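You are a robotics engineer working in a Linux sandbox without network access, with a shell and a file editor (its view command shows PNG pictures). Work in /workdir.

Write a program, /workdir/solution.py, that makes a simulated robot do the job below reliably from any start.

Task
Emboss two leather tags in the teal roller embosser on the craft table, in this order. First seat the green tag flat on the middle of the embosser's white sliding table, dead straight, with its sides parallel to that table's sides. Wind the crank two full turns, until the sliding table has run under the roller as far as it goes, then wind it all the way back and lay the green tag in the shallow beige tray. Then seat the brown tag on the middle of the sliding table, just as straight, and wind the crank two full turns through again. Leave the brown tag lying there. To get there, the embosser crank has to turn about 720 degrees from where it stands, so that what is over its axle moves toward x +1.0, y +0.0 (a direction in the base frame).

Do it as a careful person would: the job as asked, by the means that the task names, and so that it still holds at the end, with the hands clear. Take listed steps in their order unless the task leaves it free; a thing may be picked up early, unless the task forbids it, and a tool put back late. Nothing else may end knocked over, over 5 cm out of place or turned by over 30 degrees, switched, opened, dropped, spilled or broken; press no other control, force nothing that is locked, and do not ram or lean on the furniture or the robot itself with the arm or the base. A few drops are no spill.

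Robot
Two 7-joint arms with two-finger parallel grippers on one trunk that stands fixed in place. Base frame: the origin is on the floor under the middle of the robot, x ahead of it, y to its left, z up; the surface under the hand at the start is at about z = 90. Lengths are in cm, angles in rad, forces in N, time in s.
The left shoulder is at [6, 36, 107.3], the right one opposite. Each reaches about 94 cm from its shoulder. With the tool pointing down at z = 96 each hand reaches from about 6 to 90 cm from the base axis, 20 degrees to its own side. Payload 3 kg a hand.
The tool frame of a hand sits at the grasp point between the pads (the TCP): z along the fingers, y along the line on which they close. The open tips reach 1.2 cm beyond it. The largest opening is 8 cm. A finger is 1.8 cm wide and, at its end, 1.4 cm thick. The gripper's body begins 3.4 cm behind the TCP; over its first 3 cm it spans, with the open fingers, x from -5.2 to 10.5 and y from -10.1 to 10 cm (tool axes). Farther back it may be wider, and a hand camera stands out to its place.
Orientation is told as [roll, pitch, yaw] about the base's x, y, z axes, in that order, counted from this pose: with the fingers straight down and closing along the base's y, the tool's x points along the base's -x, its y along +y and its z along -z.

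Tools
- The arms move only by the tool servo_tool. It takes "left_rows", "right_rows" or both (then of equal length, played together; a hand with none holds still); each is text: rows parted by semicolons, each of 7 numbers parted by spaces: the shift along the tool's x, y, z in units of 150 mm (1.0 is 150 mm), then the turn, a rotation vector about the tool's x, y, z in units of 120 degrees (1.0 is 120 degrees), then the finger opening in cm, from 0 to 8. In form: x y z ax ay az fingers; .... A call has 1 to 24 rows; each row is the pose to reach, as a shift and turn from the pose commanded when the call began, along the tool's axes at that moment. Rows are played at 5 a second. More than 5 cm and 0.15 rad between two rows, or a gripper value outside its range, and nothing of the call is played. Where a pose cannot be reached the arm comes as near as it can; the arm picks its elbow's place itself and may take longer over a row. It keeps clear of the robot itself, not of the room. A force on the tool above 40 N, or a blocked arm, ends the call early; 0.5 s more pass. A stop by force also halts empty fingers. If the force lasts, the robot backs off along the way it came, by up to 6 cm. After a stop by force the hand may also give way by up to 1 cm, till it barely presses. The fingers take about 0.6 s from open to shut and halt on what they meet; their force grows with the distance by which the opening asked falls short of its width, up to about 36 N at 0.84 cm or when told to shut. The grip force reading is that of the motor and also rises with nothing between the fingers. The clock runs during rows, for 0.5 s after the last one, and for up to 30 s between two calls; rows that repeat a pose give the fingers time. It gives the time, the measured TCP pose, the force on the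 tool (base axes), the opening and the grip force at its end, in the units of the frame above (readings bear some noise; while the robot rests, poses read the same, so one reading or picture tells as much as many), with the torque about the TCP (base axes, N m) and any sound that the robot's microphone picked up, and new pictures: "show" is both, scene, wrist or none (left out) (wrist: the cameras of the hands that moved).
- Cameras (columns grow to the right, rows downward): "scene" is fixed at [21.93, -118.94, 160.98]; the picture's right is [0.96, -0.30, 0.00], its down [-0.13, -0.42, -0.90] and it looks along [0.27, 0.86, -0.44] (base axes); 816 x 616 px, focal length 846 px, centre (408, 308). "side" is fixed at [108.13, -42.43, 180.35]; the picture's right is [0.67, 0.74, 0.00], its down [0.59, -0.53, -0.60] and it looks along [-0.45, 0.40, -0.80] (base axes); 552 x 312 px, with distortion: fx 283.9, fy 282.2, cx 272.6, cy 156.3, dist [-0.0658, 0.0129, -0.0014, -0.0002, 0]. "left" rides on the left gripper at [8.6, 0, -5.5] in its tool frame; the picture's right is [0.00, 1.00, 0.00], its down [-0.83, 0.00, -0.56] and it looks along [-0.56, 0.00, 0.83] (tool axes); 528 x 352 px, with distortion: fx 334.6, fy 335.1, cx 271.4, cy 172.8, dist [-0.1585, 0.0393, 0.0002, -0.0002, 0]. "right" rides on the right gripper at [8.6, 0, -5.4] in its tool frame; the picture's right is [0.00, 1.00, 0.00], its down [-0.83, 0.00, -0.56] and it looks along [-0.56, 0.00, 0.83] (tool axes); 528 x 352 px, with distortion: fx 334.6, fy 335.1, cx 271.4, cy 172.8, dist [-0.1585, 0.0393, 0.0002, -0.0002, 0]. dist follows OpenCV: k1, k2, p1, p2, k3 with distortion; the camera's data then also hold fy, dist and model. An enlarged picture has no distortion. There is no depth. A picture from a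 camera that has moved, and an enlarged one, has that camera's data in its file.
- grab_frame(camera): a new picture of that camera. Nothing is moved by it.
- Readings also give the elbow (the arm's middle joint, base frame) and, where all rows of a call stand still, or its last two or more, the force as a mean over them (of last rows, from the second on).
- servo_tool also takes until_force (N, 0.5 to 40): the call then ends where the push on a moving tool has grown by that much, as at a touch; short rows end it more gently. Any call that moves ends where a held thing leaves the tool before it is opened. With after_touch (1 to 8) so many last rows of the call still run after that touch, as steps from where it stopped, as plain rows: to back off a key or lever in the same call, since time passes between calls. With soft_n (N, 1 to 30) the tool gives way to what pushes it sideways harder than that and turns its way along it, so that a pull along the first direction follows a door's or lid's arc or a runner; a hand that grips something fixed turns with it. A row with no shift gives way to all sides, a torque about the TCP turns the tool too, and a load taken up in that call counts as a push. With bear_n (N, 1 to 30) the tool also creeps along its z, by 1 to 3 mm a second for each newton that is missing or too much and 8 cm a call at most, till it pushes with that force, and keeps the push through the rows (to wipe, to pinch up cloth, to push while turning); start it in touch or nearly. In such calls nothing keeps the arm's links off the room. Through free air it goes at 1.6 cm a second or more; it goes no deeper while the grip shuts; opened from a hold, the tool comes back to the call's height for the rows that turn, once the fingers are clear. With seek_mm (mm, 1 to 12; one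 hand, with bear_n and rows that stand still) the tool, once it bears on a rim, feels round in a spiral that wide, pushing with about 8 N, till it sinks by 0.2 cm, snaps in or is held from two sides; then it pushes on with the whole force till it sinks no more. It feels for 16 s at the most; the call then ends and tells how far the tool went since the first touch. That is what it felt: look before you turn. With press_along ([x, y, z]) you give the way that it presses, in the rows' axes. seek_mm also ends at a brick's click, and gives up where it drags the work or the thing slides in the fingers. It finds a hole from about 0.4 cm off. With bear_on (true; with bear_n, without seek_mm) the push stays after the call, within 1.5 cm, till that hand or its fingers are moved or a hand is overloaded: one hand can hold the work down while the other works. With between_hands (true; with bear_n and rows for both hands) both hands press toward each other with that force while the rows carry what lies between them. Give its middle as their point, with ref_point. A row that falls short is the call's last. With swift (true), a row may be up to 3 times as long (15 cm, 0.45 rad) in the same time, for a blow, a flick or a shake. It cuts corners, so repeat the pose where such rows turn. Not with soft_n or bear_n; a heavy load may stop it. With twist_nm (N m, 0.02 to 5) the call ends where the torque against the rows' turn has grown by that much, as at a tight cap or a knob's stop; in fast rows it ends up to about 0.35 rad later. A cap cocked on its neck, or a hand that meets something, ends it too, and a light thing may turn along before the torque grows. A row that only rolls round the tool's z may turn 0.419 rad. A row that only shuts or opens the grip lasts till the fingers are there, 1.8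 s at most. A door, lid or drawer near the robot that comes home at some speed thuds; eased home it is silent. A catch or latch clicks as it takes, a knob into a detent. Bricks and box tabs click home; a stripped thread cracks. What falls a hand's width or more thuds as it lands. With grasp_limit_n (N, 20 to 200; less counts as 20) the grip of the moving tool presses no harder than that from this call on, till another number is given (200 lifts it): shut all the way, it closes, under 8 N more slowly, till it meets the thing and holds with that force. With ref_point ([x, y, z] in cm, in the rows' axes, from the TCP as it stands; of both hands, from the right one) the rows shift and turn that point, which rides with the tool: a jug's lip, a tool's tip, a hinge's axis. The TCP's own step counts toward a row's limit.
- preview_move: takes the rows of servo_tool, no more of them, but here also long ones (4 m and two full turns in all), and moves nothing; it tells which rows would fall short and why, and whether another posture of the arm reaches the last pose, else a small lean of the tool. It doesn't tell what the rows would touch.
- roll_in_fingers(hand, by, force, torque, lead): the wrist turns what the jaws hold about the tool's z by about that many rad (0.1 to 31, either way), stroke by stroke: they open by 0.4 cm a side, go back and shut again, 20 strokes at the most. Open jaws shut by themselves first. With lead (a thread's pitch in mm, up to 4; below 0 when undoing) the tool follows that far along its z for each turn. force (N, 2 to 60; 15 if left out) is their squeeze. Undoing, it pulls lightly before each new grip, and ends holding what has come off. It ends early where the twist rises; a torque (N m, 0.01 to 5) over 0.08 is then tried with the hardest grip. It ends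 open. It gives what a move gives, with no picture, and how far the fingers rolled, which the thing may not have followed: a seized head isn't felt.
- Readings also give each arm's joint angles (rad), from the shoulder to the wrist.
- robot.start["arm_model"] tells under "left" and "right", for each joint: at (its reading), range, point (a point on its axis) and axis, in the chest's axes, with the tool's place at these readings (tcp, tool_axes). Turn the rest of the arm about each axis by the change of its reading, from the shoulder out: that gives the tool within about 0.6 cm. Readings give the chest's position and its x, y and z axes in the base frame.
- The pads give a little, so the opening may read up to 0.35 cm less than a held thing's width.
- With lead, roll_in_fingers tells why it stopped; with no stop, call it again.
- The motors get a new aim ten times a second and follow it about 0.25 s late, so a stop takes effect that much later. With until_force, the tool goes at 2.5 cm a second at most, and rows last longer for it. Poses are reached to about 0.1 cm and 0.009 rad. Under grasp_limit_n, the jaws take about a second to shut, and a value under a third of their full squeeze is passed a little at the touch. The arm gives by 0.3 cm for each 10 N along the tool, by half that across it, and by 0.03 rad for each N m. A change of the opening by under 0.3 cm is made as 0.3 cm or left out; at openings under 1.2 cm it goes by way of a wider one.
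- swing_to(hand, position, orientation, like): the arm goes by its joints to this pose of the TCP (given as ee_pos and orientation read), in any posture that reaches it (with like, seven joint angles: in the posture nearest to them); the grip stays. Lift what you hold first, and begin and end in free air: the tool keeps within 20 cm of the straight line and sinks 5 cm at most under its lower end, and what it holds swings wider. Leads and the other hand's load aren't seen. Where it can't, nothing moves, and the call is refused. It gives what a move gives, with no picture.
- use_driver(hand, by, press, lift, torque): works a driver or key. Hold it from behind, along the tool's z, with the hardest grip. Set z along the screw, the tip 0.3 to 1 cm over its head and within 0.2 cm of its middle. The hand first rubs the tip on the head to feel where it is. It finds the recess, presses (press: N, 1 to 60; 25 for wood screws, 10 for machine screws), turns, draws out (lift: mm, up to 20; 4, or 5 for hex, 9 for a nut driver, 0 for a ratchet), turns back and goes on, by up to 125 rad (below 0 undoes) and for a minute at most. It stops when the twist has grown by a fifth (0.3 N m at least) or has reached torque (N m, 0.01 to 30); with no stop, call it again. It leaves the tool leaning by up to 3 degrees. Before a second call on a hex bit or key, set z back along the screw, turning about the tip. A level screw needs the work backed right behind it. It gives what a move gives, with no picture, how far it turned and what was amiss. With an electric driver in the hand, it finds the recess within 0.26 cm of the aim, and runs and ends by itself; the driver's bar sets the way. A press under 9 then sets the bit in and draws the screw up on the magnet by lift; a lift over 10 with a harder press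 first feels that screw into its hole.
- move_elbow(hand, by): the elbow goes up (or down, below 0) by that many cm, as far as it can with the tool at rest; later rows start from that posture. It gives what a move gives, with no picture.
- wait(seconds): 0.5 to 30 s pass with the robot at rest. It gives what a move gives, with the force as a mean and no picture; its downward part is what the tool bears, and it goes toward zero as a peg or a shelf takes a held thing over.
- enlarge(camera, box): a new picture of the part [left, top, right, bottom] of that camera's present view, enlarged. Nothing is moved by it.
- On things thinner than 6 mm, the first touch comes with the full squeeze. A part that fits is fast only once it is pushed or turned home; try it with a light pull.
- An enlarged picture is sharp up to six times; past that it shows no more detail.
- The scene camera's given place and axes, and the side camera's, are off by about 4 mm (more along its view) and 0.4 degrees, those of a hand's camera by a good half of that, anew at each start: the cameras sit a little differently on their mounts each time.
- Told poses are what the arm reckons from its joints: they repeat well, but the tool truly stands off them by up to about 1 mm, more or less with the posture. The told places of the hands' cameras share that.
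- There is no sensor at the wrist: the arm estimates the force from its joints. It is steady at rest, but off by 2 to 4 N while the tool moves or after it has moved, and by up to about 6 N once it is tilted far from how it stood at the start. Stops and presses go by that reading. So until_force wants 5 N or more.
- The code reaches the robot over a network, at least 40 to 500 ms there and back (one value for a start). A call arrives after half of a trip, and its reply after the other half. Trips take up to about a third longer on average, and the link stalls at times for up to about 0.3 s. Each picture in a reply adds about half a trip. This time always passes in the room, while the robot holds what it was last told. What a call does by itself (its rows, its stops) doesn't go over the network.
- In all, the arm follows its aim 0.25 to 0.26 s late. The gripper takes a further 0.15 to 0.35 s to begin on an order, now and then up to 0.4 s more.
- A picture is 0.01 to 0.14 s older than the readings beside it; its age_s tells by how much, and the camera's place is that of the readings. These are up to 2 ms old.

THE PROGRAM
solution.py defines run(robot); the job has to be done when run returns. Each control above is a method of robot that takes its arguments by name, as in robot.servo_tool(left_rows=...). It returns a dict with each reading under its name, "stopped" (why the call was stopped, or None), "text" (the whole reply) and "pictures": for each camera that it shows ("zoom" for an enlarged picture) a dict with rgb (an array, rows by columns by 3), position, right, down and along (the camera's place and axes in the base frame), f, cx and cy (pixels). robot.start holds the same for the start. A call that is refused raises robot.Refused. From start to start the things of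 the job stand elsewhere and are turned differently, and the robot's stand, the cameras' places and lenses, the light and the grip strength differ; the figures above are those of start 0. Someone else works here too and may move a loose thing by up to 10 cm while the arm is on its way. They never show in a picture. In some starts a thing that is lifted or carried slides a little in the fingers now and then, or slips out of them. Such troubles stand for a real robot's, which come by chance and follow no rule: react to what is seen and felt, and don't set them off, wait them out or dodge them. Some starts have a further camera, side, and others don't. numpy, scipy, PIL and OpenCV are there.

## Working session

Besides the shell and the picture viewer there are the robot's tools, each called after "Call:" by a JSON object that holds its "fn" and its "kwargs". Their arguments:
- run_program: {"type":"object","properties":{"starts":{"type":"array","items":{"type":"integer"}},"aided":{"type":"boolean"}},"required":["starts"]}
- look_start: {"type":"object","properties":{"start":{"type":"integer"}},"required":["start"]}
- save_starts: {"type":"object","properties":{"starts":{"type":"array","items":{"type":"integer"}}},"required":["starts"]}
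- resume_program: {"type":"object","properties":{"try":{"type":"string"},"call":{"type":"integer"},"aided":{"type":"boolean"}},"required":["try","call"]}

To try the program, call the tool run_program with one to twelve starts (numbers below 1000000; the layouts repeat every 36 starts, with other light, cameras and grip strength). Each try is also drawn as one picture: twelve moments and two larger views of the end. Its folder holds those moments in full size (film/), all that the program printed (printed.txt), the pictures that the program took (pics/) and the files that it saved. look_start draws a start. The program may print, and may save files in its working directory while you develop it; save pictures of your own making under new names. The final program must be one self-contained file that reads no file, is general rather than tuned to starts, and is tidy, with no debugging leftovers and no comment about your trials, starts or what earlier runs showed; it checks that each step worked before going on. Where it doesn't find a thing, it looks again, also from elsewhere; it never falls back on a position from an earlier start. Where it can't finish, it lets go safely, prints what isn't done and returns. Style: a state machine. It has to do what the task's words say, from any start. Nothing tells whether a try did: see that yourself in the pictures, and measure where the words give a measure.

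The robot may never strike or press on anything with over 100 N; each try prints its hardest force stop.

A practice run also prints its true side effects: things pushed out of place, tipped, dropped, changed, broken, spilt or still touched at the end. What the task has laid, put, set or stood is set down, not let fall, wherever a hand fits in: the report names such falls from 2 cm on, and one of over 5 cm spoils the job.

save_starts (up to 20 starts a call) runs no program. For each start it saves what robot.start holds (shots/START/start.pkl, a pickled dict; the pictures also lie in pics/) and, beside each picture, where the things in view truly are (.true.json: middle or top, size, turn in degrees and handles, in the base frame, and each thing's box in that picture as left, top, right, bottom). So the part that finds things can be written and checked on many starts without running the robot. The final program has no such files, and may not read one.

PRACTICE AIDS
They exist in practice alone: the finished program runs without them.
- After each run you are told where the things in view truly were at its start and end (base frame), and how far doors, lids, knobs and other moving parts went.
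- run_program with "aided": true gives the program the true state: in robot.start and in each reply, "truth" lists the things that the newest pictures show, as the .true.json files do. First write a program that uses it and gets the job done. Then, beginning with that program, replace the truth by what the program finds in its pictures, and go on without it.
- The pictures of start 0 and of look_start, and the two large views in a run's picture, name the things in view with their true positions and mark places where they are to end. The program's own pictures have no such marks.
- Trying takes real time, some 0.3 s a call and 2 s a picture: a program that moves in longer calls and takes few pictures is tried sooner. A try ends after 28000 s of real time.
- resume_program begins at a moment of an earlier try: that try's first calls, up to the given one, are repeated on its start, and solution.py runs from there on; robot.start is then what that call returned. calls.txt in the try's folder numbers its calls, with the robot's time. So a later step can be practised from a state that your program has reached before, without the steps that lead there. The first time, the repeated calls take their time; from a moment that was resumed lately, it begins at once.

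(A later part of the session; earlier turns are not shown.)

```bash
cd /workdir; cat > tab.py <<'E'
import json,pickle,sys,glob,os
for s in sorted(int(x) for x in os.listdir('shots')):
    d=pickle.load(open(f'shots/{s}/start.pkl','rb'))
    T=json.load(open(f'shots/{s}/pics/000_scene.true.json'))['things']
    print('==',s,list(d['pictures']),'L',d['left_ee_pos'],d['left_orientation'],'R',d['right_ee_pos'],d['right_orientation'],'chest',d['chest position'], 'scene',d['pictures']['scene']['position'])
    o=[]
    for t in T:
        n=t['name']
        if n=='leather tag': o.append(f"tag{t['centre']}{t['size']}y{t['yaw']}")
        elif n=='embosser table' and 'top' in t: o.append(f"tbl{t['top']}{t['size']}y{t['yaw']}")
        elif n=='embosser table': o.append(f"slide{t['shut_open']}")
        elif n=='embosser crank': o.append(f"crank piv{t['pivot']} h{t['handles']} ax{t['axis']} {t['shut_open']}")
        elif n=='finished work tray' and 'centre' in t: o.append(f"tray{t['centre']}{t['size']}y{t['yaw']}")
        elif n in('finished work tray','embosser yoke','embosser roller','badge press lever'): pass
        else: o.append(f"{n}{t.get('centre')}")
    print('   ',' | '.join(sorted(o)))
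E
python3 tab.py
```

```text
== 0 ['scene', 'right', 'left', 'side'] L [61.93, 30.07, 129.86] [0.0, 0.0, 0.0] R [60.78, -32.12, 122.09] [0.0, 0.0, 0.0] chest [-0.02, 0.0, 107.3] scene [  21.93 -118.94  160.98]
    badge press ram[64.0, -57.0, 105.1] | crank piv[70.0, -12.0, 101.0] h[[70.0, -17.0, 107.5]] ax[0.0, 1.0, 0.0] [0.0, 720.0] | slide[0.0, 16.0] | tag[51.1, 36.2, 90.2][6.0, 9.0, 0.4]y-179.0 | tag[68.8, 26.2, 90.2][6.0, 9.0, 0.4]y60.0 | tbl[58.5, 0.0, 95.0][12.0, 10.4]y-90.0 | tray[62.4, -29.5, 92.0][26.0, 20.0, 4.0]y-158.0
== 1 ['scene', 'right', 'left', 'side'] L [53.28, 23.02, 125.31] [0.0, 0.0, 0.0] R [45.39, -17.15, 130.86] [0.0, 0.0, -0.002] chest [-0.0, 0.0, 107.29] scene [  3.27 -75.89 126.62]
    crank piv[65.0, -7.0, 101.0] h[[65.0, -12.0, 107.5]] ax[0.0, 1.0, 0.0] [0.0, 720.0] | slide[0.0, 16.0] | tag[39.4, 36.0, 90.2][6.0, 9.0, 0.4]y14.0 | tag[59.6, 27.5, 90.2][6.0, 9.0, 0.4]y-62.0 | tbl[53.5, 5.0, 95.0][12.0, 10.4]y-90.0 | tray[47.1, -21.7, 92.0][26.0, 20.0, 4.0]y-21.0
== 2 ['scene', 'right', 'left', 'side'] L [40.7, -5.23, 131.48] [0.0, 0.0, 0.0] R [35.45, -50.22, 124.13] [-0.002, 0.0, 0.0] chest [0.02, -0.01, 107.31] scene [131.08 -13.79 132.86]
    badge press ram[12.0, -78.5, 105.1] | crank piv[48.1, -50.9, 101.0] h[[44.6, -54.4, 107.5]] ax[0.71, 0.71, 0.0] [0.0, 720.0] | slide[0.0, 16.0] | tag[54.8, -10.4, 90.2][6.0, 9.0, 0.4]y-132.0 | tag[76.0, -36.8, 90.2][6.0, 9.0, 0.4]y-179.0 | tbl[48.4, -34.3, 95.0][12.0, 10.4]y-135.0 | tray[38.6, -66.0, 92.0][26.0, 20.0, 4.0]y-8.0
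== 3 ['scene', 'right', 'left', 'side'] L [50.75, 29.12, 125.38] [0.002, 0.0, 0.0] R [59.22, -25.64, 129.45] [0.0, 0.0, 0.001] chest [-0.01, -0.0, 107.3] scene [-13.91  72.21 136.16]
    badge press ram[59.0, -52.0, 105.1] | crank piv[65.0, -7.0, 101.0] h[[65.0, -12.0, 107.5]] ax[0.0, 1.0, 0.0] [0.0, 720.0] | slide[0.0, 16.0] | tag[41.2, 38.2, 90.2][6.0, 9.0, 0.4]y9.0 | tag[64.2, 25.9, 90.2][6.0, 9.0, 0.4]y131.0 | tbl[53.5, 5.0, 95.0][12.0, 10.4]y-90.0 | tray[56.3, -19.6, 92.0][26.0, 20.0, 4.0]y-5.0
== 4 ['scene', 'right', 'left', 'side'] L [47.52, 20.92, 128.03] [0.0, 0.0, -0.002] R [46.37, -14.32, 127.97] [0.002, 0.0, 0.004] chest [-0.01, -0.02, 107.3] scene [ 12.46 -77.51 147.32]
    crank piv[65.0, -7.0, 101.0] h[[65.0, -12.0, 107.5]] ax[0.0, 1.0, 0.0] [0.0, 720.0] | slide[0.0, 16.0] | tag[42.6, 39.6, 90.2][6.0, 9.0, 0.4]y48.0 | tag[61.6, 33.0, 90.2][6.0, 9.0, 0.4]y-120.0 | tbl[53.5, 5.0, 95.0][12.0, 10.4]y-90.0 | tray[53.3, -22.0, 92.0][26.0, 20.0, 4.0]y130.0
== 5 ['scene', 'right', 'left', 'side'] L [40.94, -2.79, 131.5] [0.0, 0.0, 0.0] R [40.77, -47.36, 123.42] [0.0, 0.0, 0.0] chest [0.01, -0.0, 107.31] scene [117.99  23.13 131.63]
    crank piv[41.0, -58.0, 101.0] h[[37.5, -61.5, 107.5]] ax[0.71, 0.71, 0.0] [0.0, 720.0] | slide[0.0, 16.0] | tag[59.5, -10.3, 90.2][6.0, 9.0, 0.4]y-98.0 | tag[69.9, -42.1, 90.2][6.0, 9.0, 0.4]y-38.0 | tbl[41.4, -41.4, 95.0][12.0, 10.4]y-135.0 | tray[38.6, -74.0, 92.0][26.0, 20.0, 4.0]y-3.0
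== 6 ['scene', 'right', 'left', 'side'] L [63.49, 28.59, 123.9] [0.001, 0.0, 0.0] R [54.87, -20.03, 124.37] [0.0, 0.0, 0.002] chest [0.0, -0.0, 107.31] scene [ -6.42  78.75 127.27]
    badge press ram[59.0, -52.0, 105.1] | crank piv[65.0, -7.0, 101.0] h[[65.0, -12.0, 107.5]] ax[0.0, 1.0, 0.0] [0.0, 720.0] | slide[0.0, 16.0] | tag[46.6, 36.7, 90.2][6.0, 9.0, 0.4]y-45.0 | tag[53.0, 24.3, 90.2][6.0, 9.0, 0.4]y162.0 | tbl[53.5, 5.0, 95.0][12.0, 10.4]y-90.0 | tray[59.9, -20.5, 92.0][26.0, 20.0, 4.0]y64.0
== 7 ['scene', 'right', 'left', 'side'] L [59.7, 25.29, 130.24] [0.0, 0.0, 0.0] R [55.15, -25.05, 130.65] [0.0, 0.0, 0.002] chest [0.01, 0.01, 107.29] scene [141.44 -57.7  136.36]
    crank piv[65.0, -17.0, 101.0] h[[65.0, -22.0, 107.5]] ax[0.0, 1.0, 0.0] [0.0, 720.0] | slide[0.0, 16.0] | tag[62.5, 24.1, 90.2][6.0, 9.0, 0.4]y97.0 | tag[76.6, 17.7, 90.2][6.0, 9.0, 0.4]y-50.0 | tbl[53.5, -5.0, 95.0][12.0, 10.4]y-90.0
== 8 ['scene', 'right', 'left', 'side'] L [40.98, -2.45, 130.94] [0.002, 0.0, 0.0] R [33.11, -45.56, 124.12] [0.0, 0.0, 0.0] chest [-0.01, 0.01, 107.3] scene [-37.09 -73.34 142.19]
    badge press ram[12.0, -78.5, 105.1] | crank piv[48.1, -50.9, 101.0] h[[44.5, -54.4, 107.5]] ax[0.71, 0.71, 0.0] [0.0, 720.0] | slide[0.0, 16.0] | tag[61.6, -12.7, 90.2][6.0, 9.0, 0.4]y57.0 | tag[62.9, 1.3, 90.2][6.0, 9.0, 0.4]y-50.0 | tbl[48.4, -34.3, 95.0][12.0, 10.4]y-135.0 | tray[30.8, -54.5, 92.0][26.0, 20.0, 4.0]y-116.0
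== 9 ['scene', 'right', 'left', 'side'] L [48.92, 20.54, 128.18] [0.0, 0.0, 0.0] R [58.79, -22.63, 127.28] [0.0, 0.0, 0.0] chest [0.0, -0.01, 107.3] scene [ -9.45  76.42 125.19]
    badge press ram[59.0, -52.0, 105.1] | crank piv[65.0, -7.0, 101.0] h[[65.0, -12.0, 107.5]] ax[0.0, 1.0, 0.0] [0.0, 720.0] | slide[0.0, 16.0] | tag[44.5, 38.5, 90.2][6.0, 9.0, 0.4]y110.0 | tag[69.5, 33.8, 90.2][6.0, 9.0, 0.4]y2.0 | tbl[53.5, 5.0, 95.0][12.0, 10.4]y-90.0 | tray[56.8, -24.8, 92.0][26.0, 20.0, 4.0]y-105.0
== 10 ['scene', 'right', 'left', 'side'] L [47.92, 27.17, 121.93] [0.0, 0.0, 0.0] R [47.22, -20.86, 126.75] [0.0, 0.0, 0.0] chest [-0.01, -0.0, 107.3] scene [142.79  11.12 137.76]
    badge press ram[59.0, -52.0, 105.1] | crank piv[65.0, -7.0, 101.0] h[[65.0, -12.0, 107.5]] ax[0.0, 1.0, 0.0] [0.0, 720.0] | slide[0.0, 16.0] | tag[49.5, 40.0, 90.2][6.0, 9.0, 0.4]y23.0 | tag[73.3, 28.0, 90.2][6.0, 9.0, 0.4]y-136.0 | tbl[53.5, 5.0, 95.0][12.0, 10.4]y-90.0 | tray[55.7, -23.4, 92.0][26.0, 20.0, 4.0]y-121.0
== 11 ['scene', 'right', 'left', 'side'] L [46.56, 38.04, 129.35] [0.0, 0.002, 0.002] R [55.58, -6.5, 123.3] [-0.001, 0.002, 0.0] chest [-0.01, 0.0, 107.3] scene [  17.21 -103.8   149.73]
    badge press ram[59.0, -42.0, 105.1] | crank piv[65.0, 3.0, 101.0] h[[65.0, -2.0, 107.5]] ax[0.0, 1.0, 0.0] [0.0, 720.0] | slide[0.0, 16.0] | tag[43.8, 49.1, 90.2][6.0, 9.0, 0.4]y91.0 | tag[51.8, 34.4, 90.2][6.0, 9.0, 0.4]y120.0 | tbl[53.5, 15.0, 95.0][12.0, 10.4]y-90.0 | tray[68.4, -8.7, 92.0][26.0, 20.0, 4.0]y179.0
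== 12 ['scene', 'right', 'left', 'side'] L [48.52, -0.58, 127.82] [-0.002, 0.0, 0.002] R [47.58, -40.94, 123.72] [0.0, 0.0, 0.0] chest [-0.02, 0.0, 107.29] scene [155.08  69.53 157.78]
    badge press ram[26.2, -64.3, 105.1] | crank piv[62.2, -36.8, 101.0] h[[58.7, -40.3, 107.5]] ax[0.71, 0.71, 0.0] [0.0, 720.0] | slide[0.0, 16.0] | tag[78.2, 9.9, 90.2][6.0, 9.0, 0.4]y-81.0 | tag[86.1, -1.0, 90.2][6.0, 9.0, 0.4]y14.0 | tbl[62.6, -20.1, 95.0][12.0, 10.4]y-135.0 | tray[64.2, -57.8, 92.0][26.0, 20.0, 4.0]y-5.0
== 13 ['scene', 'right', 'left', 'side'] L [56.55, 19.63, 125.87] [0.0, 0.0, 0.0] R [56.84, -35.2, 130.46] [0.0, 0.0, 0.002] chest [-0.02, -0.03, 107.29] scene [ 28.26 -85.52 138.59]
    badge press ram[79.0, -62.0, 105.1] | crank piv[85.0, -17.0, 101.0] h[[85.0, -22.0, 107.5]] ax[0.0, 1.0, 0.0] [0.0, 720.0] | tag[64.9, 21.8, 90.2][6.0, 9.0, 0.4]y165.0 | tag[78.9, 10.5, 90.2][6.0, 9.0, 0.4]y33.0 | tbl[73.5, -5.0, 95.0][12.0, 10.4]y-90.0 | tray[67.7, -32.1, 92.0][26.0, 20.0, 4.0]y141.0
== 14 ['scene', 'right', 'left', 'side'] L [52.66, 21.11, 131.28] [0.0, 0.0, 0.0] R [61.89, -15.99, 122.74] [0.0, 0.0, 0.0] chest [-0.0, 0.0, 107.3] scene [109.7   65.44 147.41]
    badge press ram[59.0, -52.0, 105.1] | crank piv[65.0, -7.0, 101.0] h[[65.0, -12.0, 107.5]] ax[0.0, 1.0, 0.0] [0.0, 720.0] | slide[0.0, 16.0] | tag[51.6, 39.8, 90.2][6.0, 9.0, 0.4]y91.0 | tag[77.4, 27.4, 90.2][6.0, 9.0, 0.4]y-159.0 | tbl[53.5, 5.0, 95.0][12.0, 10.4]y-90.0 | tray[48.6, -22.2, 92.0][26.0, 20.0, 4.0]y-127.0
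== 15 ['scene', 'right', 'left', 'side'] L [52.37, 27.72, 124.02] [0.0, 0.0, 0.0] R [52.25, -24.16, 123.48] [0.0, 0.0, 0.0] chest [0.01, 0.01, 107.3] scene [-12.98  69.25 133.6 ]
    badge press ram[59.0, -52.0, 105.1] | crank piv[65.0, -7.0, 101.0] h[[65.0, -12.0, 107.5]] ax[0.0, 1.0, 0.0] [0.0, 720.0] | slide[0.0, 16.0] | tag[47.8, 37.0, 90.2][6.0, 9.0, 0.4]y-165.0 | tag[50.2, 26.7, 90.2][6.0, 9.0, 0.4]y2.0 | tbl[53.5, 5.0, 95.0][12.0, 10.4]y-90.0 | tray[55.7, -23.6, 92.0][26.0, 20.0, 4.0]y152.0
== 16 ['scene', 'right', 'left', 'side'] L [47.94, -7.62, 125.16] [0.0, 0.001, 0.0] R [42.19, -46.55, 123.14] [-0.003, 0.0, 0.003] chest [-0.0, 0.0, 107.31] scene [ -30.26 -100.79  132.57]
    crank piv[44.6, -54.4, 101.0] h[[41.0, -58.0, 107.5]] ax[0.71, 0.71, 0.0] [0.0, 720.0] | slide[0.0, 16.0] | tag[52.0, -20.7, 90.2][6.0, 9.0, 0.4]y-78.0 | tag[55.4, -6.4, 90.2][6.0, 9.0, 0.4]y-58.0 | tbl[44.9, -37.8, 95.0][12.0, 10.4]y-135.0 | tray[28.4, -60.7, 92.0][26.0, 20.0, 4.0]y108.0
== 17 ['scene', 'right', 'left', 'side'] L [53.86, 12.22, 128.25] [0.002, -0.005, 0.002] R [58.22, -38.27, 125.11] [0.0, 0.0, 0.0] chest [0.0, 0.0, 107.3] scene [  1.47 -87.22 136.73]
    badge press ram[59.0, -62.0, 105.1] | crank piv[65.0, -17.0, 101.0] h[[65.0, -22.0, 107.5]] ax[0.0, 1.0, 0.0] [0.0, 720.0] | slide[0.0, 16.0] | tag[45.5, 26.2, 90.2][6.0, 9.0, 0.4]y158.0 | tag[55.5, 21.7, 90.2][6.0, 9.0, 0.4]y14.0 | tbl[53.5, -5.0, 95.0][12.0, 10.4]y-90.0 | tray[54.8, -34.7, 92.0][26.0, 20.0, 4.0]y-33.0
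== 18 ['scene', 'right', 'left', 'side'] L [49.9, 25.32, 124.54] [-0.002, 0.0, 0.002] R [59.63, -13.64, 128.01] [0.0, 0.0, 0.0] chest [0.01, 0.0, 107.3] scene [  8.41 -79.21 135.81]
    badge press ram[59.0, -47.0, 105.1] | crank piv[65.0, -2.0, 101.0] h[[65.0, -7.0, 107.5]] ax[0.0, 1.0, 0.0] [0.0, 720.0] | slide[0.0, 16.0] | tag[49.4, 42.5, 90.2][6.0, 9.0, 0.4]y-76.0 | tag[59.7, 35.7, 90.2][6.0, 9.0, 0.4]y80.0 | tbl[53.5, 10.0, 95.0][12.0, 10.4]y-90.0 | tray[76.5, -19.8, 92.0][26.0, 20.0, 4.0]y118.0
== 19 ['scene', 'right', 'left', 'side'] L [58.92, 31.61, 124.54] [0.0, 0.0, 0.0] R [52.09, -15.51, 122.25] [0.0, 0.0, -0.002] chest [-0.02, -0.0, 107.3] scene [ 25.12  85.24 135.25]
    crank piv[70.0, -12.0, 101.0] h[[70.0, -17.0, 107.5]] ax[0.0, 1.0, 0.0] [0.0, 720.0] | slide[0.0, 16.0] | tag[56.4, 35.9, 90.2][6.0, 9.0, 0.4]y131.0 | tag[76.3, 28.4, 90.2][6.0, 9.0, 0.4]y51.0 | tbl[58.5, 0.0, 95.0][12.0, 10.4]y-90.0 | tray[60.1, -24.5, 92.0][26.0, 20.0, 4.0]y-178.0
== 20 ['scene', 'right', 'left', 'side'] L [49.34, 23.57, 125.46] [-0.002, 0.002, -0.002] R [44.13, -20.17, 131.15] [0.0, 0.0, 0.0] chest [0.0, 0.01, 107.31] scene [ 55.29  89.46 143.  ]
    crank piv[70.0, -12.0, 101.0] h[[70.0, -17.0, 107.5]] ax[0.0, 1.0, 0.0] [0.0, 720.0] | slide[0.0, 16.0] | tag[50.6, 32.1, 90.2][6.0, 9.0, 0.4]y24.0 | tag[52.3, 13.5, 90.2][6.0, 9.0, 0.4]y11.0 | tbl[58.5, 0.0, 95.0][12.0, 10.4]y-90.0
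== 21 ['scene', 'right', 'left', 'side'] L [56.93, 31.65, 126.49] [0.0, -0.002, -0.001] R [51.08, -20.82, 122.98] [0.0, 0.0, 0.0] chest [-0.01, 0.0, 107.28] scene [ 43.76  93.16 126.56]
    badge press ram[64.0, -52.0, 105.1] | crank piv[70.0, -7.0, 101.0] h[[70.0, -12.0, 107.5]] ax[0.0, 1.0, 0.0] [0.0, 720.0] | slide[0.0, 16.0] | tag[54.0, 35.7, 90.2][6.0, 9.0, 0.4]y33.0 | tag[56.1, 20.6, 90.2][6.0, 9.0, 0.4]y-42.0 | tbl[58.5, 5.0, 95.0][12.0, 10.4]y-90.0 | tray[60.0, -25.5, 92.0][26.0, 20.0, 4.0]y-22.0
== 22 ['scene', 'right', 'left', 'side'] L [59.49, 19.06, 124.32] [0.0, -0.002, -0.003] R [55.11, -28.09, 129.8] [0.0, 0.0, 0.0] chest [0.02, 0.0, 107.31] scene [ 92.32  80.58 144.15]
    badge press ram[64.0, -57.0, 105.1] | crank piv[70.0, -12.0, 101.0] h[[70.0, -17.0, 107.5]] ax[0.0, 1.0, 0.0] [0.0, 720.0] | slide[0.0, 16.0] | tag[65.9, 26.0, 90.2][6.0, 9.0, 0.4]y-162.0 | tag[76.9, 23.6, 90.2][6.0, 9.0, 0.4]y-125.0 | tbl[58.5, 0.0, 95.0][12.0, 10.4]y-90.0
== 23 ['scene', 'right', 'left', 'side'] L [53.86, 12.84, 123.91] [0.002, 0.0, 0.0] R [46.52, -29.85, 128.03] [0.0, 0.0, 0.0] chest [0.01, -0.0, 107.3] scene [ -3.93  68.46 127.79]
    badge press ram[59.0, -62.0, 105.1] | crank piv[65.0, -17.0, 101.0] h[[65.0, -22.0, 107.5]] ax[0.0, 1.0, 0.0] [0.0, 720.0] | slide[0.0, 16.0] | tag[49.0, 25.5, 90.2][6.0, 9.0, 0.4]y36.0 | tag[60.3, 22.0, 90.2][6.0, 9.0, 0.4]y128.0 | tbl[53.5, -5.0, 95.0][12.0, 10.4]y-90.0 | tray[60.6, -37.7, 92.0][26.0, 20.0, 4.0]y15.0
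== 24 ['scene', 'right', 'left', 'side'] L [45.77, 27.52, 122.47] [0.002, 0.0, -0.002] R [47.96, -22.75, 127.96] [0.0, 0.0, 0.0] chest [-0.01, 0.01, 107.29] scene [ 91.56 117.46 149.74]
    badge press ram[59.0, -52.0, 105.1] | crank piv[65.0, -7.0, 101.0] h[[65.0, -12.0, 107.5]] ax[0.0, 1.0, 0.0] [0.0, 720.0] | slide[0.0, 16.0] | tag[56.9, 34.8, 90.2][6.0, 9.0, 0.4]y-122.0 | tag[75.6, 24.1, 90.2][6.0, 9.0, 0.4]y-52.0 | tbl[53.5, 5.0, 95.0][12.0, 10.4]y-90.0 | tray[60.7, -22.8, 92.0][26.0, 20.0, 4.0]y-3.0
== 25 ['scene', 'right', 'left', 'side'] L [47.6, 23.29, 121.64] [0.0, 0.0, 0.0] R [58.0, -31.44, 127.96] [0.0, 0.0, 0.0] chest [0.01, 0.0, 107.3] scene [106.44  77.09 131.33]
    badge press ram[64.0, -57.0, 105.1] | crank piv[70.0, -12.0, 101.0] h[[70.0, -17.0, 107.5]] ax[0.0, 1.0, 0.0] [0.0, 720.0] | slide[0.0, 16.0] | tag[51.1, 28.9, 90.2][6.0, 9.0, 0.4]y-165.0 | tag[63.9, 22.1, 90.2][6.0, 9.0, 0.4]y91.0 | tbl[58.5, 0.0, 95.0][12.0, 10.4]y-90.0 | tray[71.3, -29.3, 92.0][26.0, 20.0, 4.0]y18.0
== 26 ['scene', 'right', 'left', 'side'] L [50.51, 15.73, 122.56] [0.0, 0.0, 0.0] R [52.42, -17.79, 122.58] [0.0, 0.0, -0.003] chest [0.01, 0.02, 107.3] scene [ 14.82 -76.64 138.82]
    badge press ram[59.0, -57.0, 105.1] | crank piv[65.0, -12.0, 101.0] h[[65.0, -17.0, 107.5]] ax[0.0, 1.0, 0.0] [0.0, 720.0] | slide[0.0, 16.0] | tag[51.1, 33.0, 90.2][6.0, 9.0, 0.4]y-48.0 | tag[53.9, 21.0, 90.2][6.0, 9.0, 0.4]y-21.0 | tbl[53.5, 0.0, 95.0][12.0, 10.4]y-90.0 | tray[47.2, -29.0, 92.0][26.0, 20.0, 4.0]y0.0
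== 27 ['scene', 'right', 'left', 'side'] L [61.82, 20.17, 127.74] [0.0, 0.002, 0.0] R [46.21, -14.78, 130.91] [0.0, 0.002, -0.002] chest [-0.0, -0.01, 107.3] scene [-10.36 -80.34 130.72]
    crank piv[70.0, -12.0, 101.0] h[[70.0, -17.0, 107.5]] ax[0.0, 1.0, 0.0] [0.0, 720.0] | slide[0.0, 16.0] | tag[44.1, 34.8, 90.2][6.0, 9.0, 0.4]y-9.0 | tag[76.6, 24.7, 90.2][6.0, 9.0, 0.4]y-168.0 | tbl[58.5, 0.0, 95.0][12.0, 10.4]y-90.0
== 28 ['scene', 'right', 'left', 'side'] L [52.87, 23.3, 128.87] [0.0, 0.0, -0.002] R [54.88, -12.37, 120.82] [-0.002, 0.002, 0.0] chest [0.01, -0.01, 107.3] scene [129.75  72.28 127.13]
    badge press ram[59.0, -52.0, 105.1] | crank piv[65.0, -7.0, 101.0] h[[65.0, -12.0, 107.5]] ax[0.0, 1.0, 0.0] [0.0, 720.0] | slide[0.0, 16.0] | tag[46.4, 38.6, 90.2][6.0, 9.0, 0.4]y-15.0 | tag[66.1, 32.1, 90.2][6.0, 9.0, 0.4]y129.0 | tbl[53.5, 5.0, 95.0][12.0, 10.4]y-90.0 | tray[77.1, -20.1, 92.0][26.0, 20.0, 4.0]y-116.0
== 29 ['scene', 'right', 'left', 'side'] L [46.98, 11.91, 122.01] [0.0, 0.0, 0.0] R [48.45, -37.64, 125.0] [0.0, 0.0, 0.0] chest [0.01, -0.0, 107.29] scene [100.57  72.39 150.36]
    badge press ram[64.0, -67.0, 105.1] | crank piv[70.0, -22.0, 101.0] h[[70.0, -27.0, 107.5]] ax[0.0, 1.0, 0.0] [0.0, 720.0] | slide[0.0, 16.0] | tag[45.9, 23.9, 90.2][6.0, 9.0, 0.4]y-98.0 | tag[55.3, 5.4, 90.2][6.0, 9.0, 0.4]y-61.0 | tbl[58.5, -10.0, 95.0][12.0, 10.4]y-90.0
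== 30 ['scene', 'right', 'left', 'side'] L [51.37, 30.53, 130.75] [-0.002, -0.002, 0.002] R [46.13, -14.89, 131.16] [0.0, 0.0, 0.0] chest [0.02, 0.02, 107.31] scene [ -8.01  69.55 124.71]
    crank piv[70.0, -7.0, 101.0] h[[70.0, -12.0, 107.5]] ax[0.0, 1.0, 0.0] [0.0, 720.0] | tag[46.3, 31.2, 90.2][6.0, 9.0, 0.4]y146.0 | tag[75.2, 25.6, 90.2][6.0, 9.0, 0.4]y-156.0 | tbl[58.5, 5.0, 95.0][12.0, 10.4]y-90.0 | tray[59.1, -23.2, 92.0][26.0, 20.0, 4.0]y-157.0
== 31 ['scene', 'right', 'left', 'side'] L [47.22, 21.84, 127.78] [0.0, 0.0, 0.0] R [46.84, -23.93, 125.01] [0.0, 0.0, 0.0] chest [0.01, -0.01, 107.3] scene [ 76.18  86.17 146.76]
    badge press ram[59.0, -57.0, 105.1] | crank piv[65.0, -12.0, 101.0] h[[65.0, -17.0, 107.5]] ax[0.0, 1.0, 0.0] [0.0, 720.0] | slide[0.0, 16.0] | tag[40.5, 37.7, 90.2][6.0, 9.0, 0.4]y-87.0 | tag[65.8, 22.8, 90.2][6.0, 9.0, 0.4]y-149.0 | tbl[53.5, 0.0, 95.0][12.0, 10.4]y-90.0 | tray[58.2, -29.0, 92.0][26.0, 20.0, 4.0]y126.0
== 32 ['scene', 'right', 'left', 'side'] L [55.83, 15.09, 126.82] [0.0, 0.0, 0.0] R [54.58, -35.98, 126.83] [0.0, 0.002, 0.002] chest [0.02, -0.0, 107.31] scene [  9.94 -94.33 137.01]
    badge press ram[64.0, -67.0, 105.1] | crank piv[70.0, -22.0, 101.0] h[[70.0, -27.0, 107.5]] ax[0.0, 1.0, 0.0] [0.0, 720.0] | slide[0.0, 16.0] | tag[43.2, 12.6, 90.2][6.0, 9.0, 0.4]y-4.0 | tag[68.6, 8.5, 90.2][6.0, 9.0, 0.4]y-42.0 | tbl[58.5, -10.0, 95.0][12.0, 10.4]y-90.0 | tray[54.1, -35.7, 92.0][26.0, 20.0, 4.0]y-143.0
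== 33 ['scene', 'right', 'left', 'side'] L [50.51, 26.68, 122.33] [0.0, 0.0, 0.0] R [60.35, -21.28, 126.03] [0.0, 0.0, 0.0] chest [0.02, -0.02, 107.3] scene [ 95.43 113.26 150.23]
    badge press ram[59.0, -52.0, 105.1] | crank piv[65.0, -7.0, 101.0] h[[65.0, -12.0, 107.5]] ax[0.0, 1.0, 0.0] [0.0, 720.0] | slide[0.0, 16.0] | tag[41.0, 31.7, 90.2][6.0, 9.0, 0.4]y108.0 | tag[53.9, 21.7, 90.2][6.0, 9.0, 0.4]y33.0 | tbl[53.5, 5.0, 95.0][12.0, 10.4]y-90.0 | tray[58.4, -24.9, 92.0][26.0, 20.0, 4.0]y141.0
== 34 ['scene', 'right', 'left', 'side'] L [37.55, 47.95, 125.59] [0.0, 0.0, 0.0] R [55.47, 2.1, 123.75] [0.0, 0.0, 0.0] chest [0.02, 0.01, 107.3] scene [-29.39  56.85 132.41]
    badge press ram[59.0, -22.0, 105.1] | crank piv[65.0, 23.0, 101.0] h[[65.0, 18.0, 107.5]] ax[0.0, 1.0, 0.0] [0.0, 720.0] | slide[0.0, 16.0] | tag[58.7, 62.9, 90.2][6.0, 9.0, 0.4]y-71.0 | tag[72.0, 58.9, 90.2][6.0, 9.0, 0.4]y146.0 | tbl[53.5, 35.0, 95.0][12.0, 10.4]y-90.0 | tray[77.6, 6.2, 92.0][26.0, 20.0, 4.0]y-154.0
== 35 ['scene', 'right', 'left', 'side'] L [45.69, 23.69, 122.63] [0.0, 0.0, 0.0] R [57.47, -18.95, 123.88] [-0.002, -0.002, 0.0] chest [0.01, -0.01, 107.3] scene [  1.07 -75.89 138.96]
    badge press ram[64.0, -52.0, 105.1] | crank piv[70.0, -7.0, 101.0] h[[70.0, -12.0, 107.5]] ax[0.0, 1.0, 0.0] [0.0, 720.0] | slide[0.0, 16.0] | tag[51.0, 37.0, 90.2][6.0, 9.0, 0.4]y-172.0 | tag[76.3, 34.0, 90.2][6.0, 9.0, 0.4]y-50.0 | tbl[58.5, 5.0, 95.0][12.0, 10.4]y-90.0 | tray[70.8, -24.2, 92.0][26.0, 20.0, 4.0]y151.0
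```

```bash
cd /workdir; mkdir -p v; cat > mont.py <<'E'
import sys,cv2,numpy as np
def mont(files,out,cols,w=None,labels=None):
    ims=[]
    for i,f in enumerate(files):
        im=cv2.imread(f) if isinstance(f,str) else f.copy()
        if w: im=cv2.resize(im,(w,int(im.shape[0]*w/im.shape[1])),interpolation=cv2.INTER_AREA if w<im.shape[1] else cv2.INTER_CUBIC)
        if labels: cv2.putText(im,str(labels[i]),(4,16),cv2.FONT_HERSHEY_SIMPLEX,0.55,(0,0,255),2)
        ims.append(im)
    h=max(i.shape[0] for i in ims); W=max(i.shape[1] for i in ims)
    rows=(len(ims)+cols-1)//cols
    M=np.zeros((rows*h,cols*W,3),np.uint8)
    for k,im in enumerate(ims):
        r,c=divmod(k,cols); M[r*h:r*h+im.shape[0],c*W:c*W+im.shape[1]]=im
    cv2.imwrite(out,M)
if __name__=='__main__':
    mont(sys.argv[4:],sys.argv[1],int(sys.argv[2]),int(sys.argv[3]) or None,[f.split('/')[-1][:-4] for f in sys.argv[4:]])
E
python3 -c "
from mont import mont
mont([f'shots/{s}/pics/000_scene.png' for s in range(1,13)],'v/sc1.png',4,500,range(1,13))
mont([f'shots/{s}/pics/000_scene.png' for s in range(13,25)],'v/sc2.png',4,500,range(13,25))
mont([f'shots/{s}/pics/000_scene.png' for s in range(25,36)],'v/sc3.png',4,500,range(25,36))
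"
```

```text
(no output)
```

View /workdir/v/sc1.png

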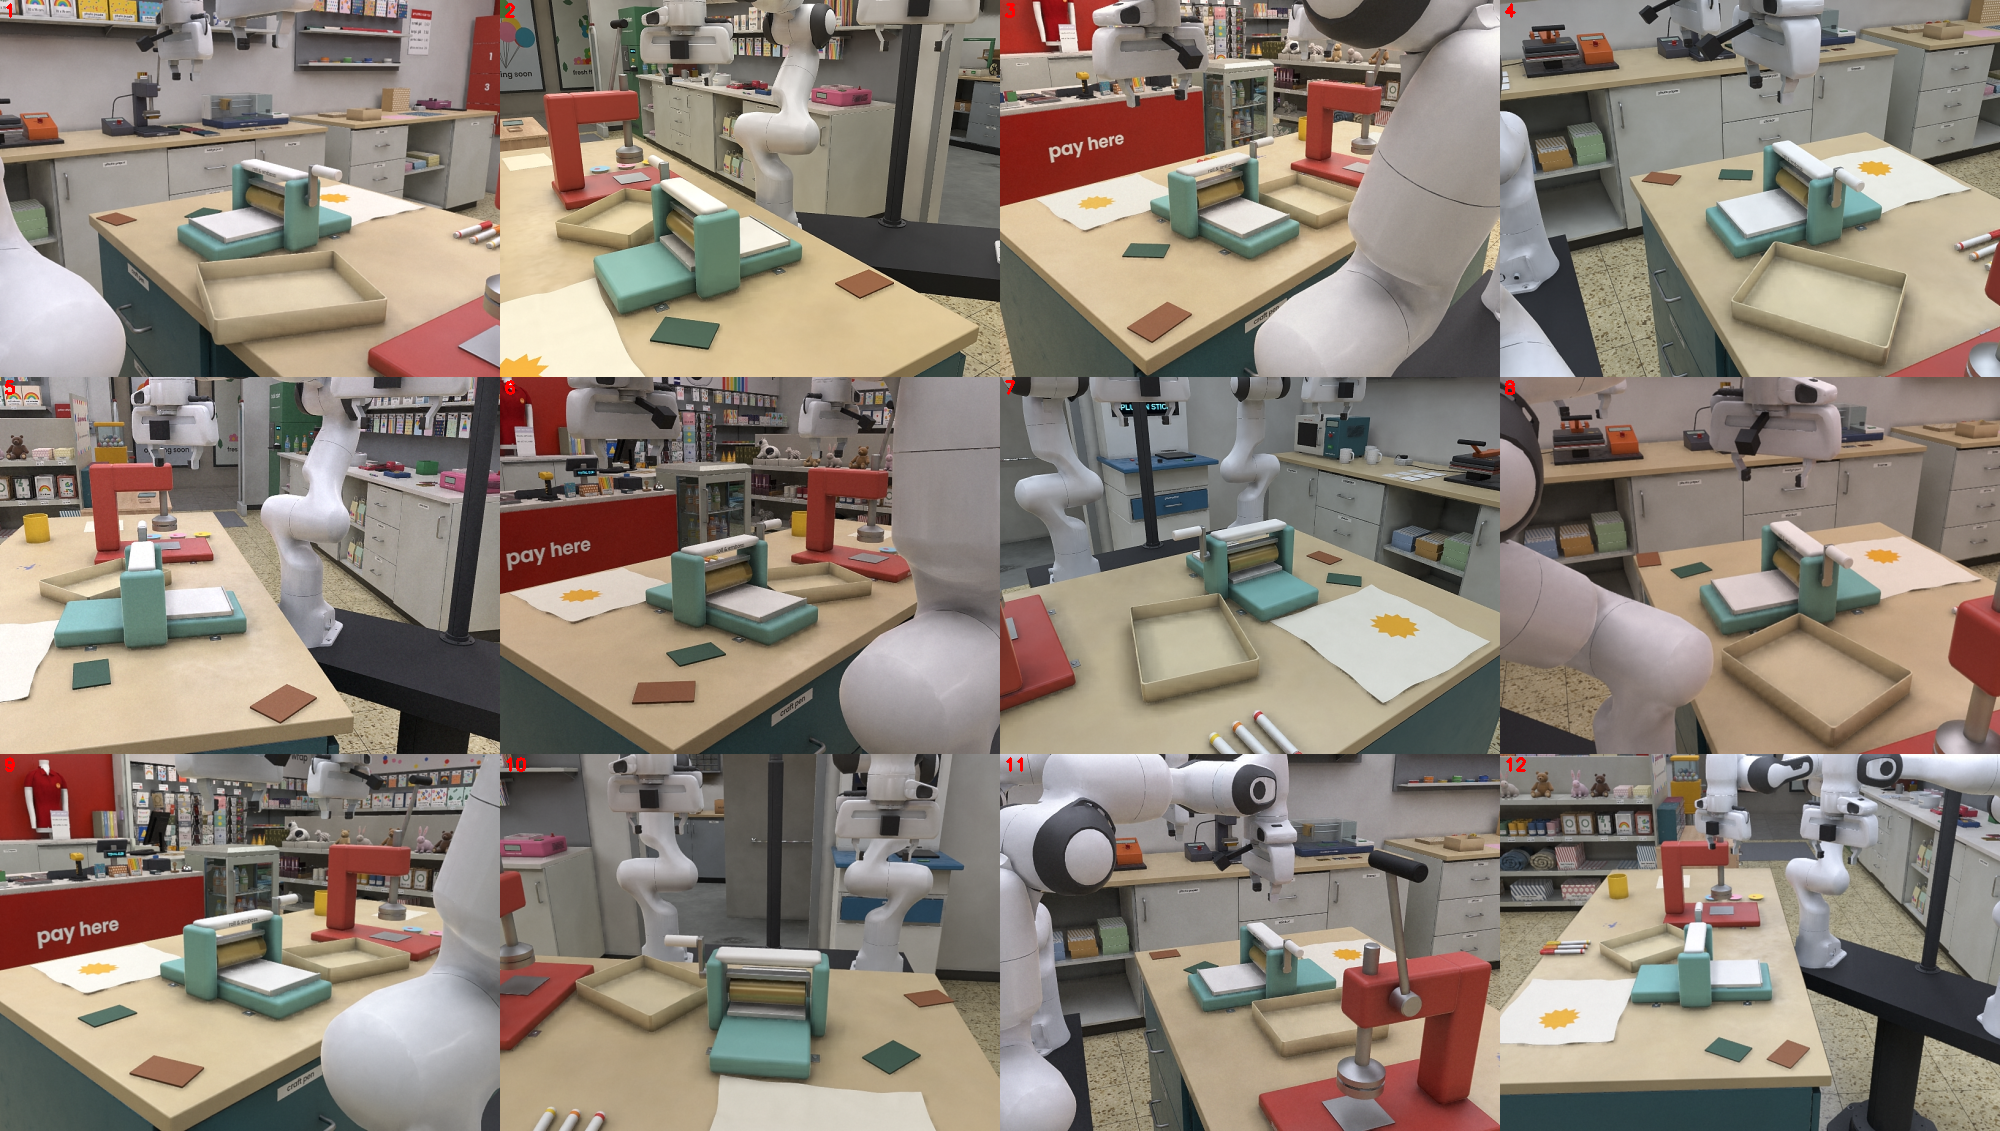

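```bash
cd /workdir; python3 -c "
from mont import mont
ss=[1,2,3,5,8,12,13,16,20,34]
mont([f'shots/{s}/pics/000_{c}.png' for s in ss for c in ('right','left')],'v/w1.png',4,500,[f'{s}{c}' for s in ss for c in 'RL'])
"
```

```text
(no output)
```

View /workdir/v/w1.png

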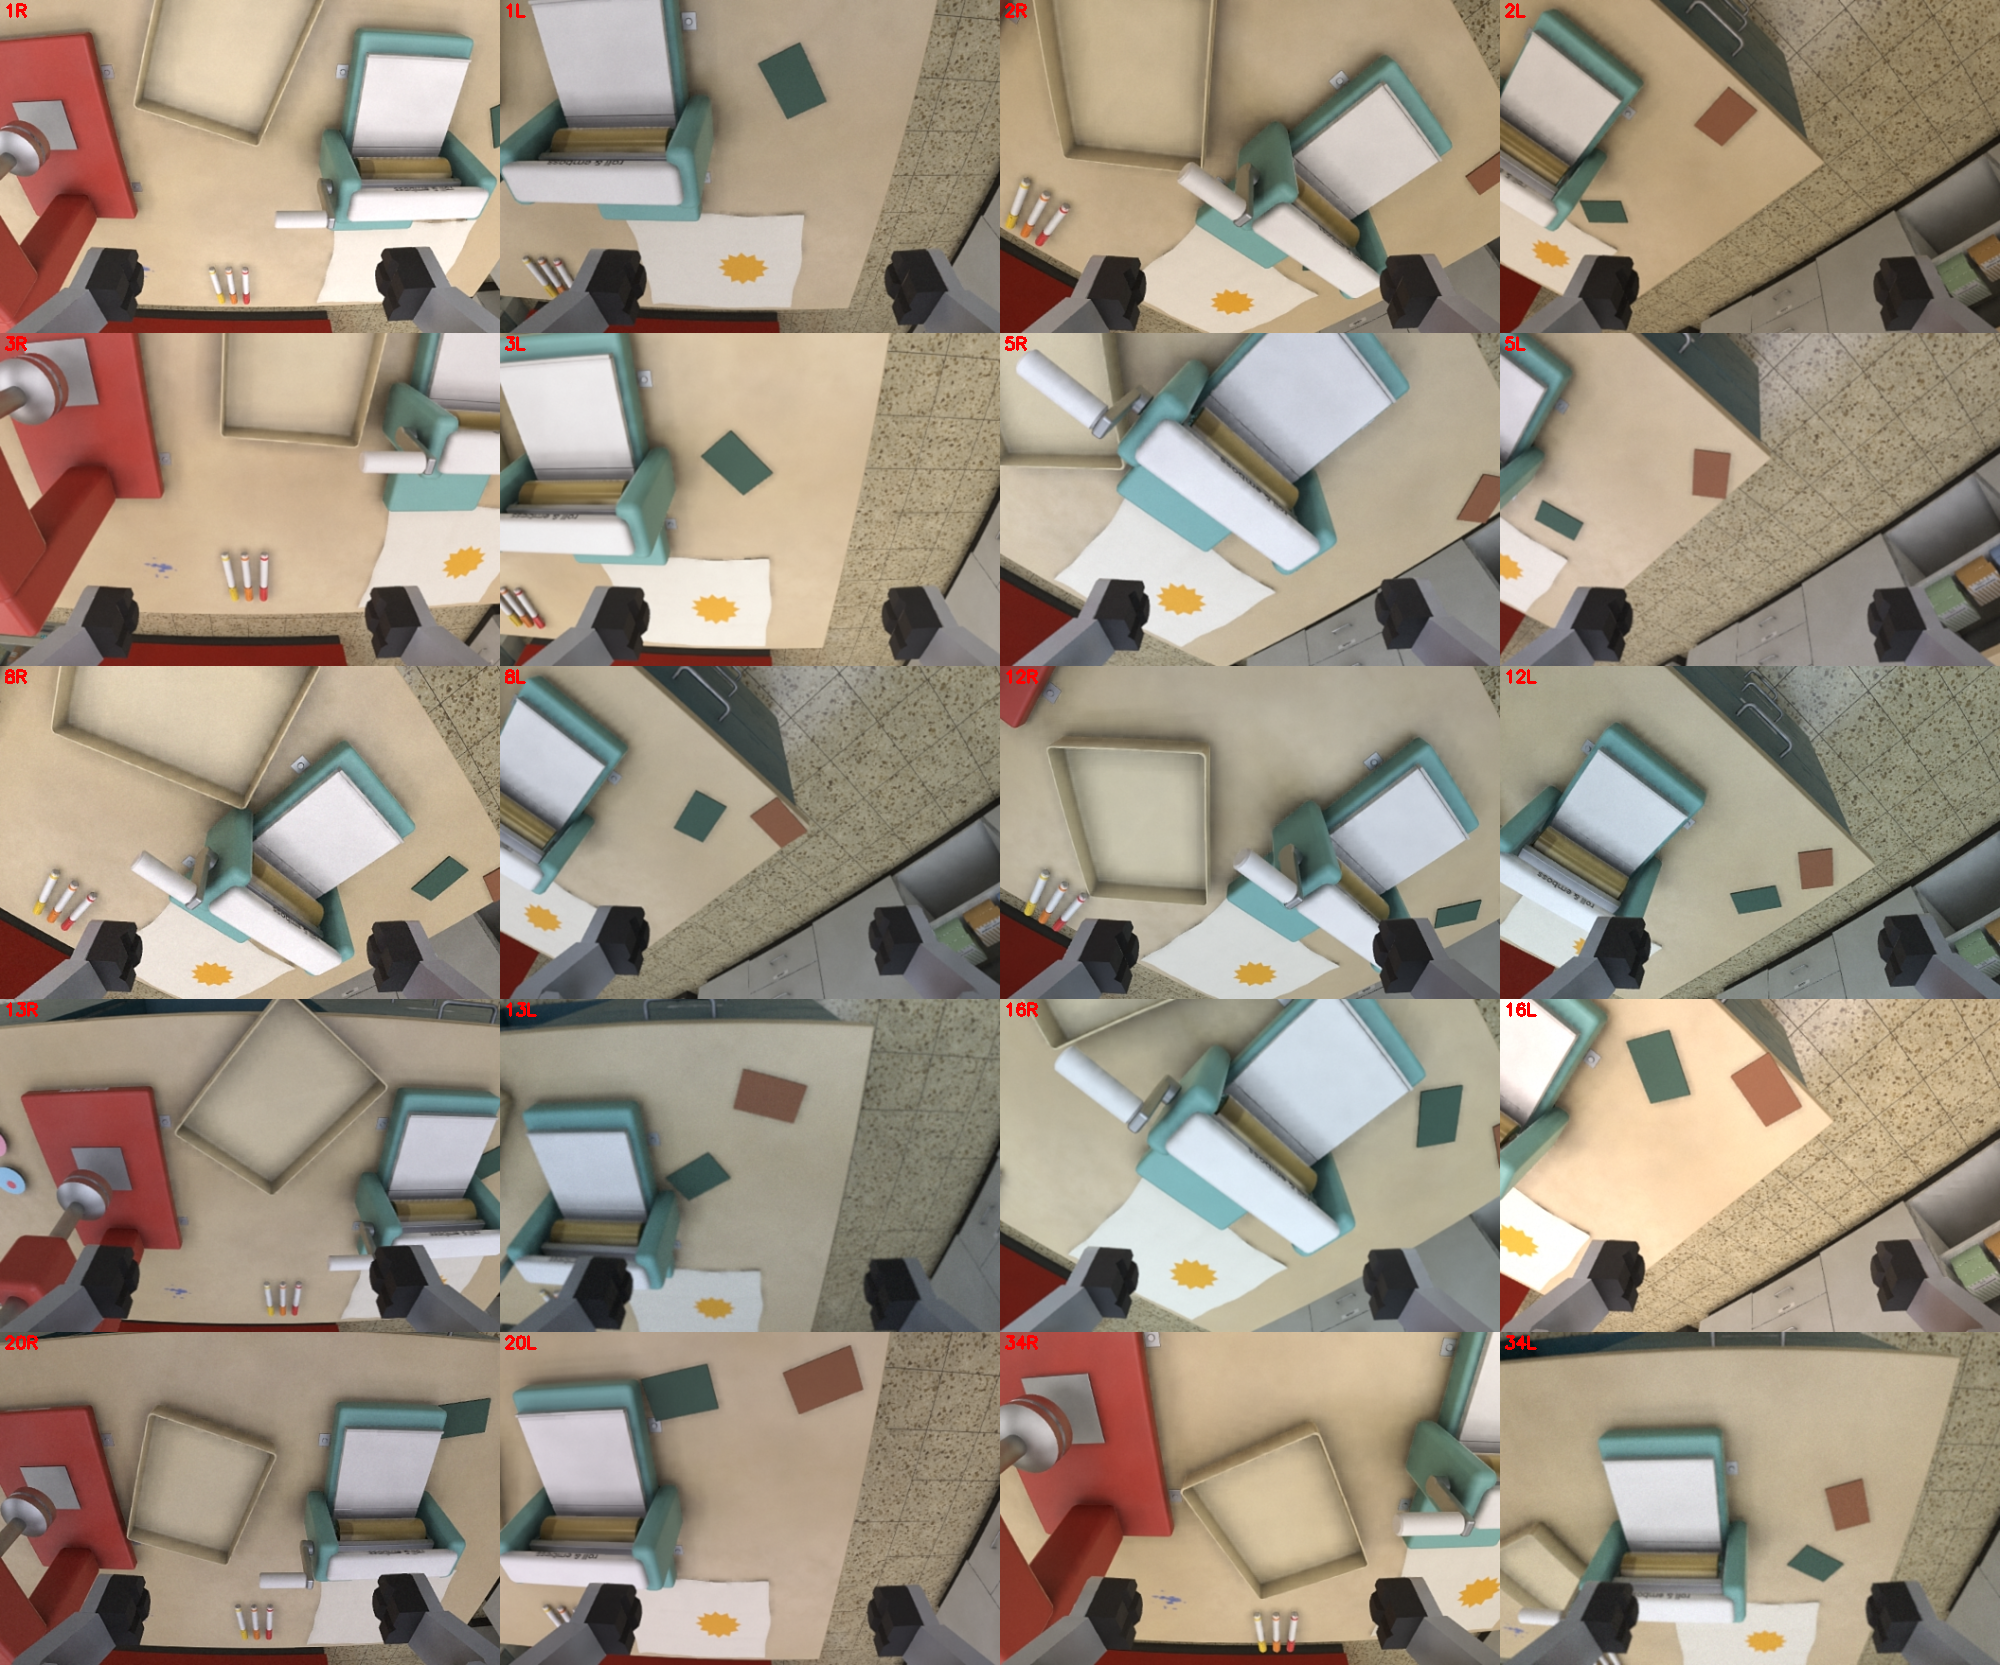

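```bash
cd /workdir; mkdir -p dev; cat > dev/base.py <<'E'
import numpy as np, pickle, time, os
from scipy.spatial.transform import Rotation as Rot
R0=np.diag([-1.,1.,-1.])
def rot(axis,a):
    axis=np.asarray(axis,float); return Rot.from_rotvec(axis/np.linalg.norm(axis)*a).as_matrix()
def Rz(a): return rot([0,0,1],a)
def Ry(a): return rot([0,1,0],a)
def Rx(a): return rot([1,0,0],a)
class H:
    def __init__(s,robot):
        s.r=robot; s.last=robot.start; s.cmd={h:s.pose(h) for h in('left','right')}; s.gap={'left':8.,'right':8.}; s.shots={}
    def pose(s,h):
        return np.array(s.last[h+'_ee_pos']),Rot.from_euler('xyz',s.last[h+'_orientation']).as_matrix()@R0
    def rep(s,h,tag=''):
        l=s.last; print(tag,h,'t',l['time_s'],'p',l[h+'_ee_pos'],'o',l[h+'_orientation'],'F',l[h+'_force'],'T',l[h+'_wrist_torque'],'gap',l[h+'_finger_gap'],l[h+'_gripper_force'],'q',l[h+'_joint angles'],'stop',l['stopped'],'cmd',np.round(s.cmd[h][0],2),flush=True)
    def play(s,h,poses,gap=None,**kw):
        if gap is not None: s.gap[h]=gap
        for i in range(0,len(poses),24):
            p0,Ra=s.cmd[h]; rows=[]
            for p,R in poses[i:i+24]:
                v=np.r_[Ra.T@(p-p0)/15,Rot.from_matrix(Ra.T@R).as_rotvec()/(2*np.pi/3),s.gap[h]]
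                rows.append(' '.join('%.5f'%x for x in v))
            s.last=s.r.servo_tool(**{h+'_rows':'; '.join(rows)},**kw)
            if s.last['stopped']:
                s.cmd[h]=s.pose(h); return False
            s.cmd[h]=poses[i:i+24][-1]
        return True
    def move(s,h,p,R=None,gap=None,step=3.,astep=0.12,n0=1,**kw):
        p0,Ra=s.cmd[h]; p=np.array(p,float); R=Ra if R is None else R
        rv=Rot.from_matrix(Ra.T@R).as_rotvec()
        n=max(n0,int(np.ceil(max(np.linalg.norm(p-p0)/step,np.linalg.norm(rv)/astep))))
        return s.play(h,[(p0+(p-p0)*k/n,Ra@Rot.from_rotvec(rv*k/n).as_matrix()) for k in range(1,n+1)],gap,**kw)
    def snap(s,cam,name):
        r=s.r.grab_frame(camera=cam); s.shots[name]=(r['pictures'][cam],{k:v for k,v in s.last.items() if k!='pictures'}); return r
    def zoom(s,cam,box,name):
        r=s.r.enlarge(camera=cam,box=box); s.shots[name]=(r['pictures']['zoom'],{}); return r
    def save(s):
        pickle.dump(s.shots,open('shots.pkl','wb'))
E
cat > dev/e1.py <<'E'
def run(robot):
    print(os.getcwd(),[m for m in dir(robot) if not m.startswith('_')])
    h=H(robot)
    r=h.zoom('scene',[340,220,600,415],'z_emb'); print(r['text'],{k:v for k,v in r['pictures']['zoom'].items() if k!='rgb'},r['pictures']['zoom']['rgb'].shape)
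    h.zoom('scene',[400,120,620,290],'z_hand')
    r=h.zoom('right',[0,176,264,352],'z_f');print(r['text'],{k:v for k,v in r['pictures']['zoom'].items() if k!='rgb'},r['pictures']['zoom']['rgb'].shape)
    h.move('right',[62,-30,118],Rz(np.pi/2)@R0); h.rep('right'); print(h.last['text'])
    h.zoom('scene',[380,120,680,345],'z_hand2')
    h.move('right',[70,-26,112],Rz(np.pi/2)@Ry(-0.3)@R0); h.rep('right')
    r=h.snap('right','r_side'); print(r['text'],list(r))
    h.move('right',[60,-40,122],R0); h.rep('right')
    h.move('left',[58,0,115],R0); h.rep('left')
    h.snap('left','l_top')
    h.move('left',[55,0,106],R0); h.rep('left')
    h.snap('left','l_top2')
    h.move('left',[58,0,118],Ry(0.55)@R0); h.rep('left')
    h.snap('left','l_top3')
    h.move('left',[74,0,122],Ry(0.55)@R0); h.rep('left')
    h.snap('left','l_top4')
    print(robot.preview_move(left_rows='-2 0 1 0 0 0 8; -3 0 1 0 0 0 8'))
    h.save()
E
cat dev/base.py dev/e1.py > solution.py
```

```text
(no output)
```

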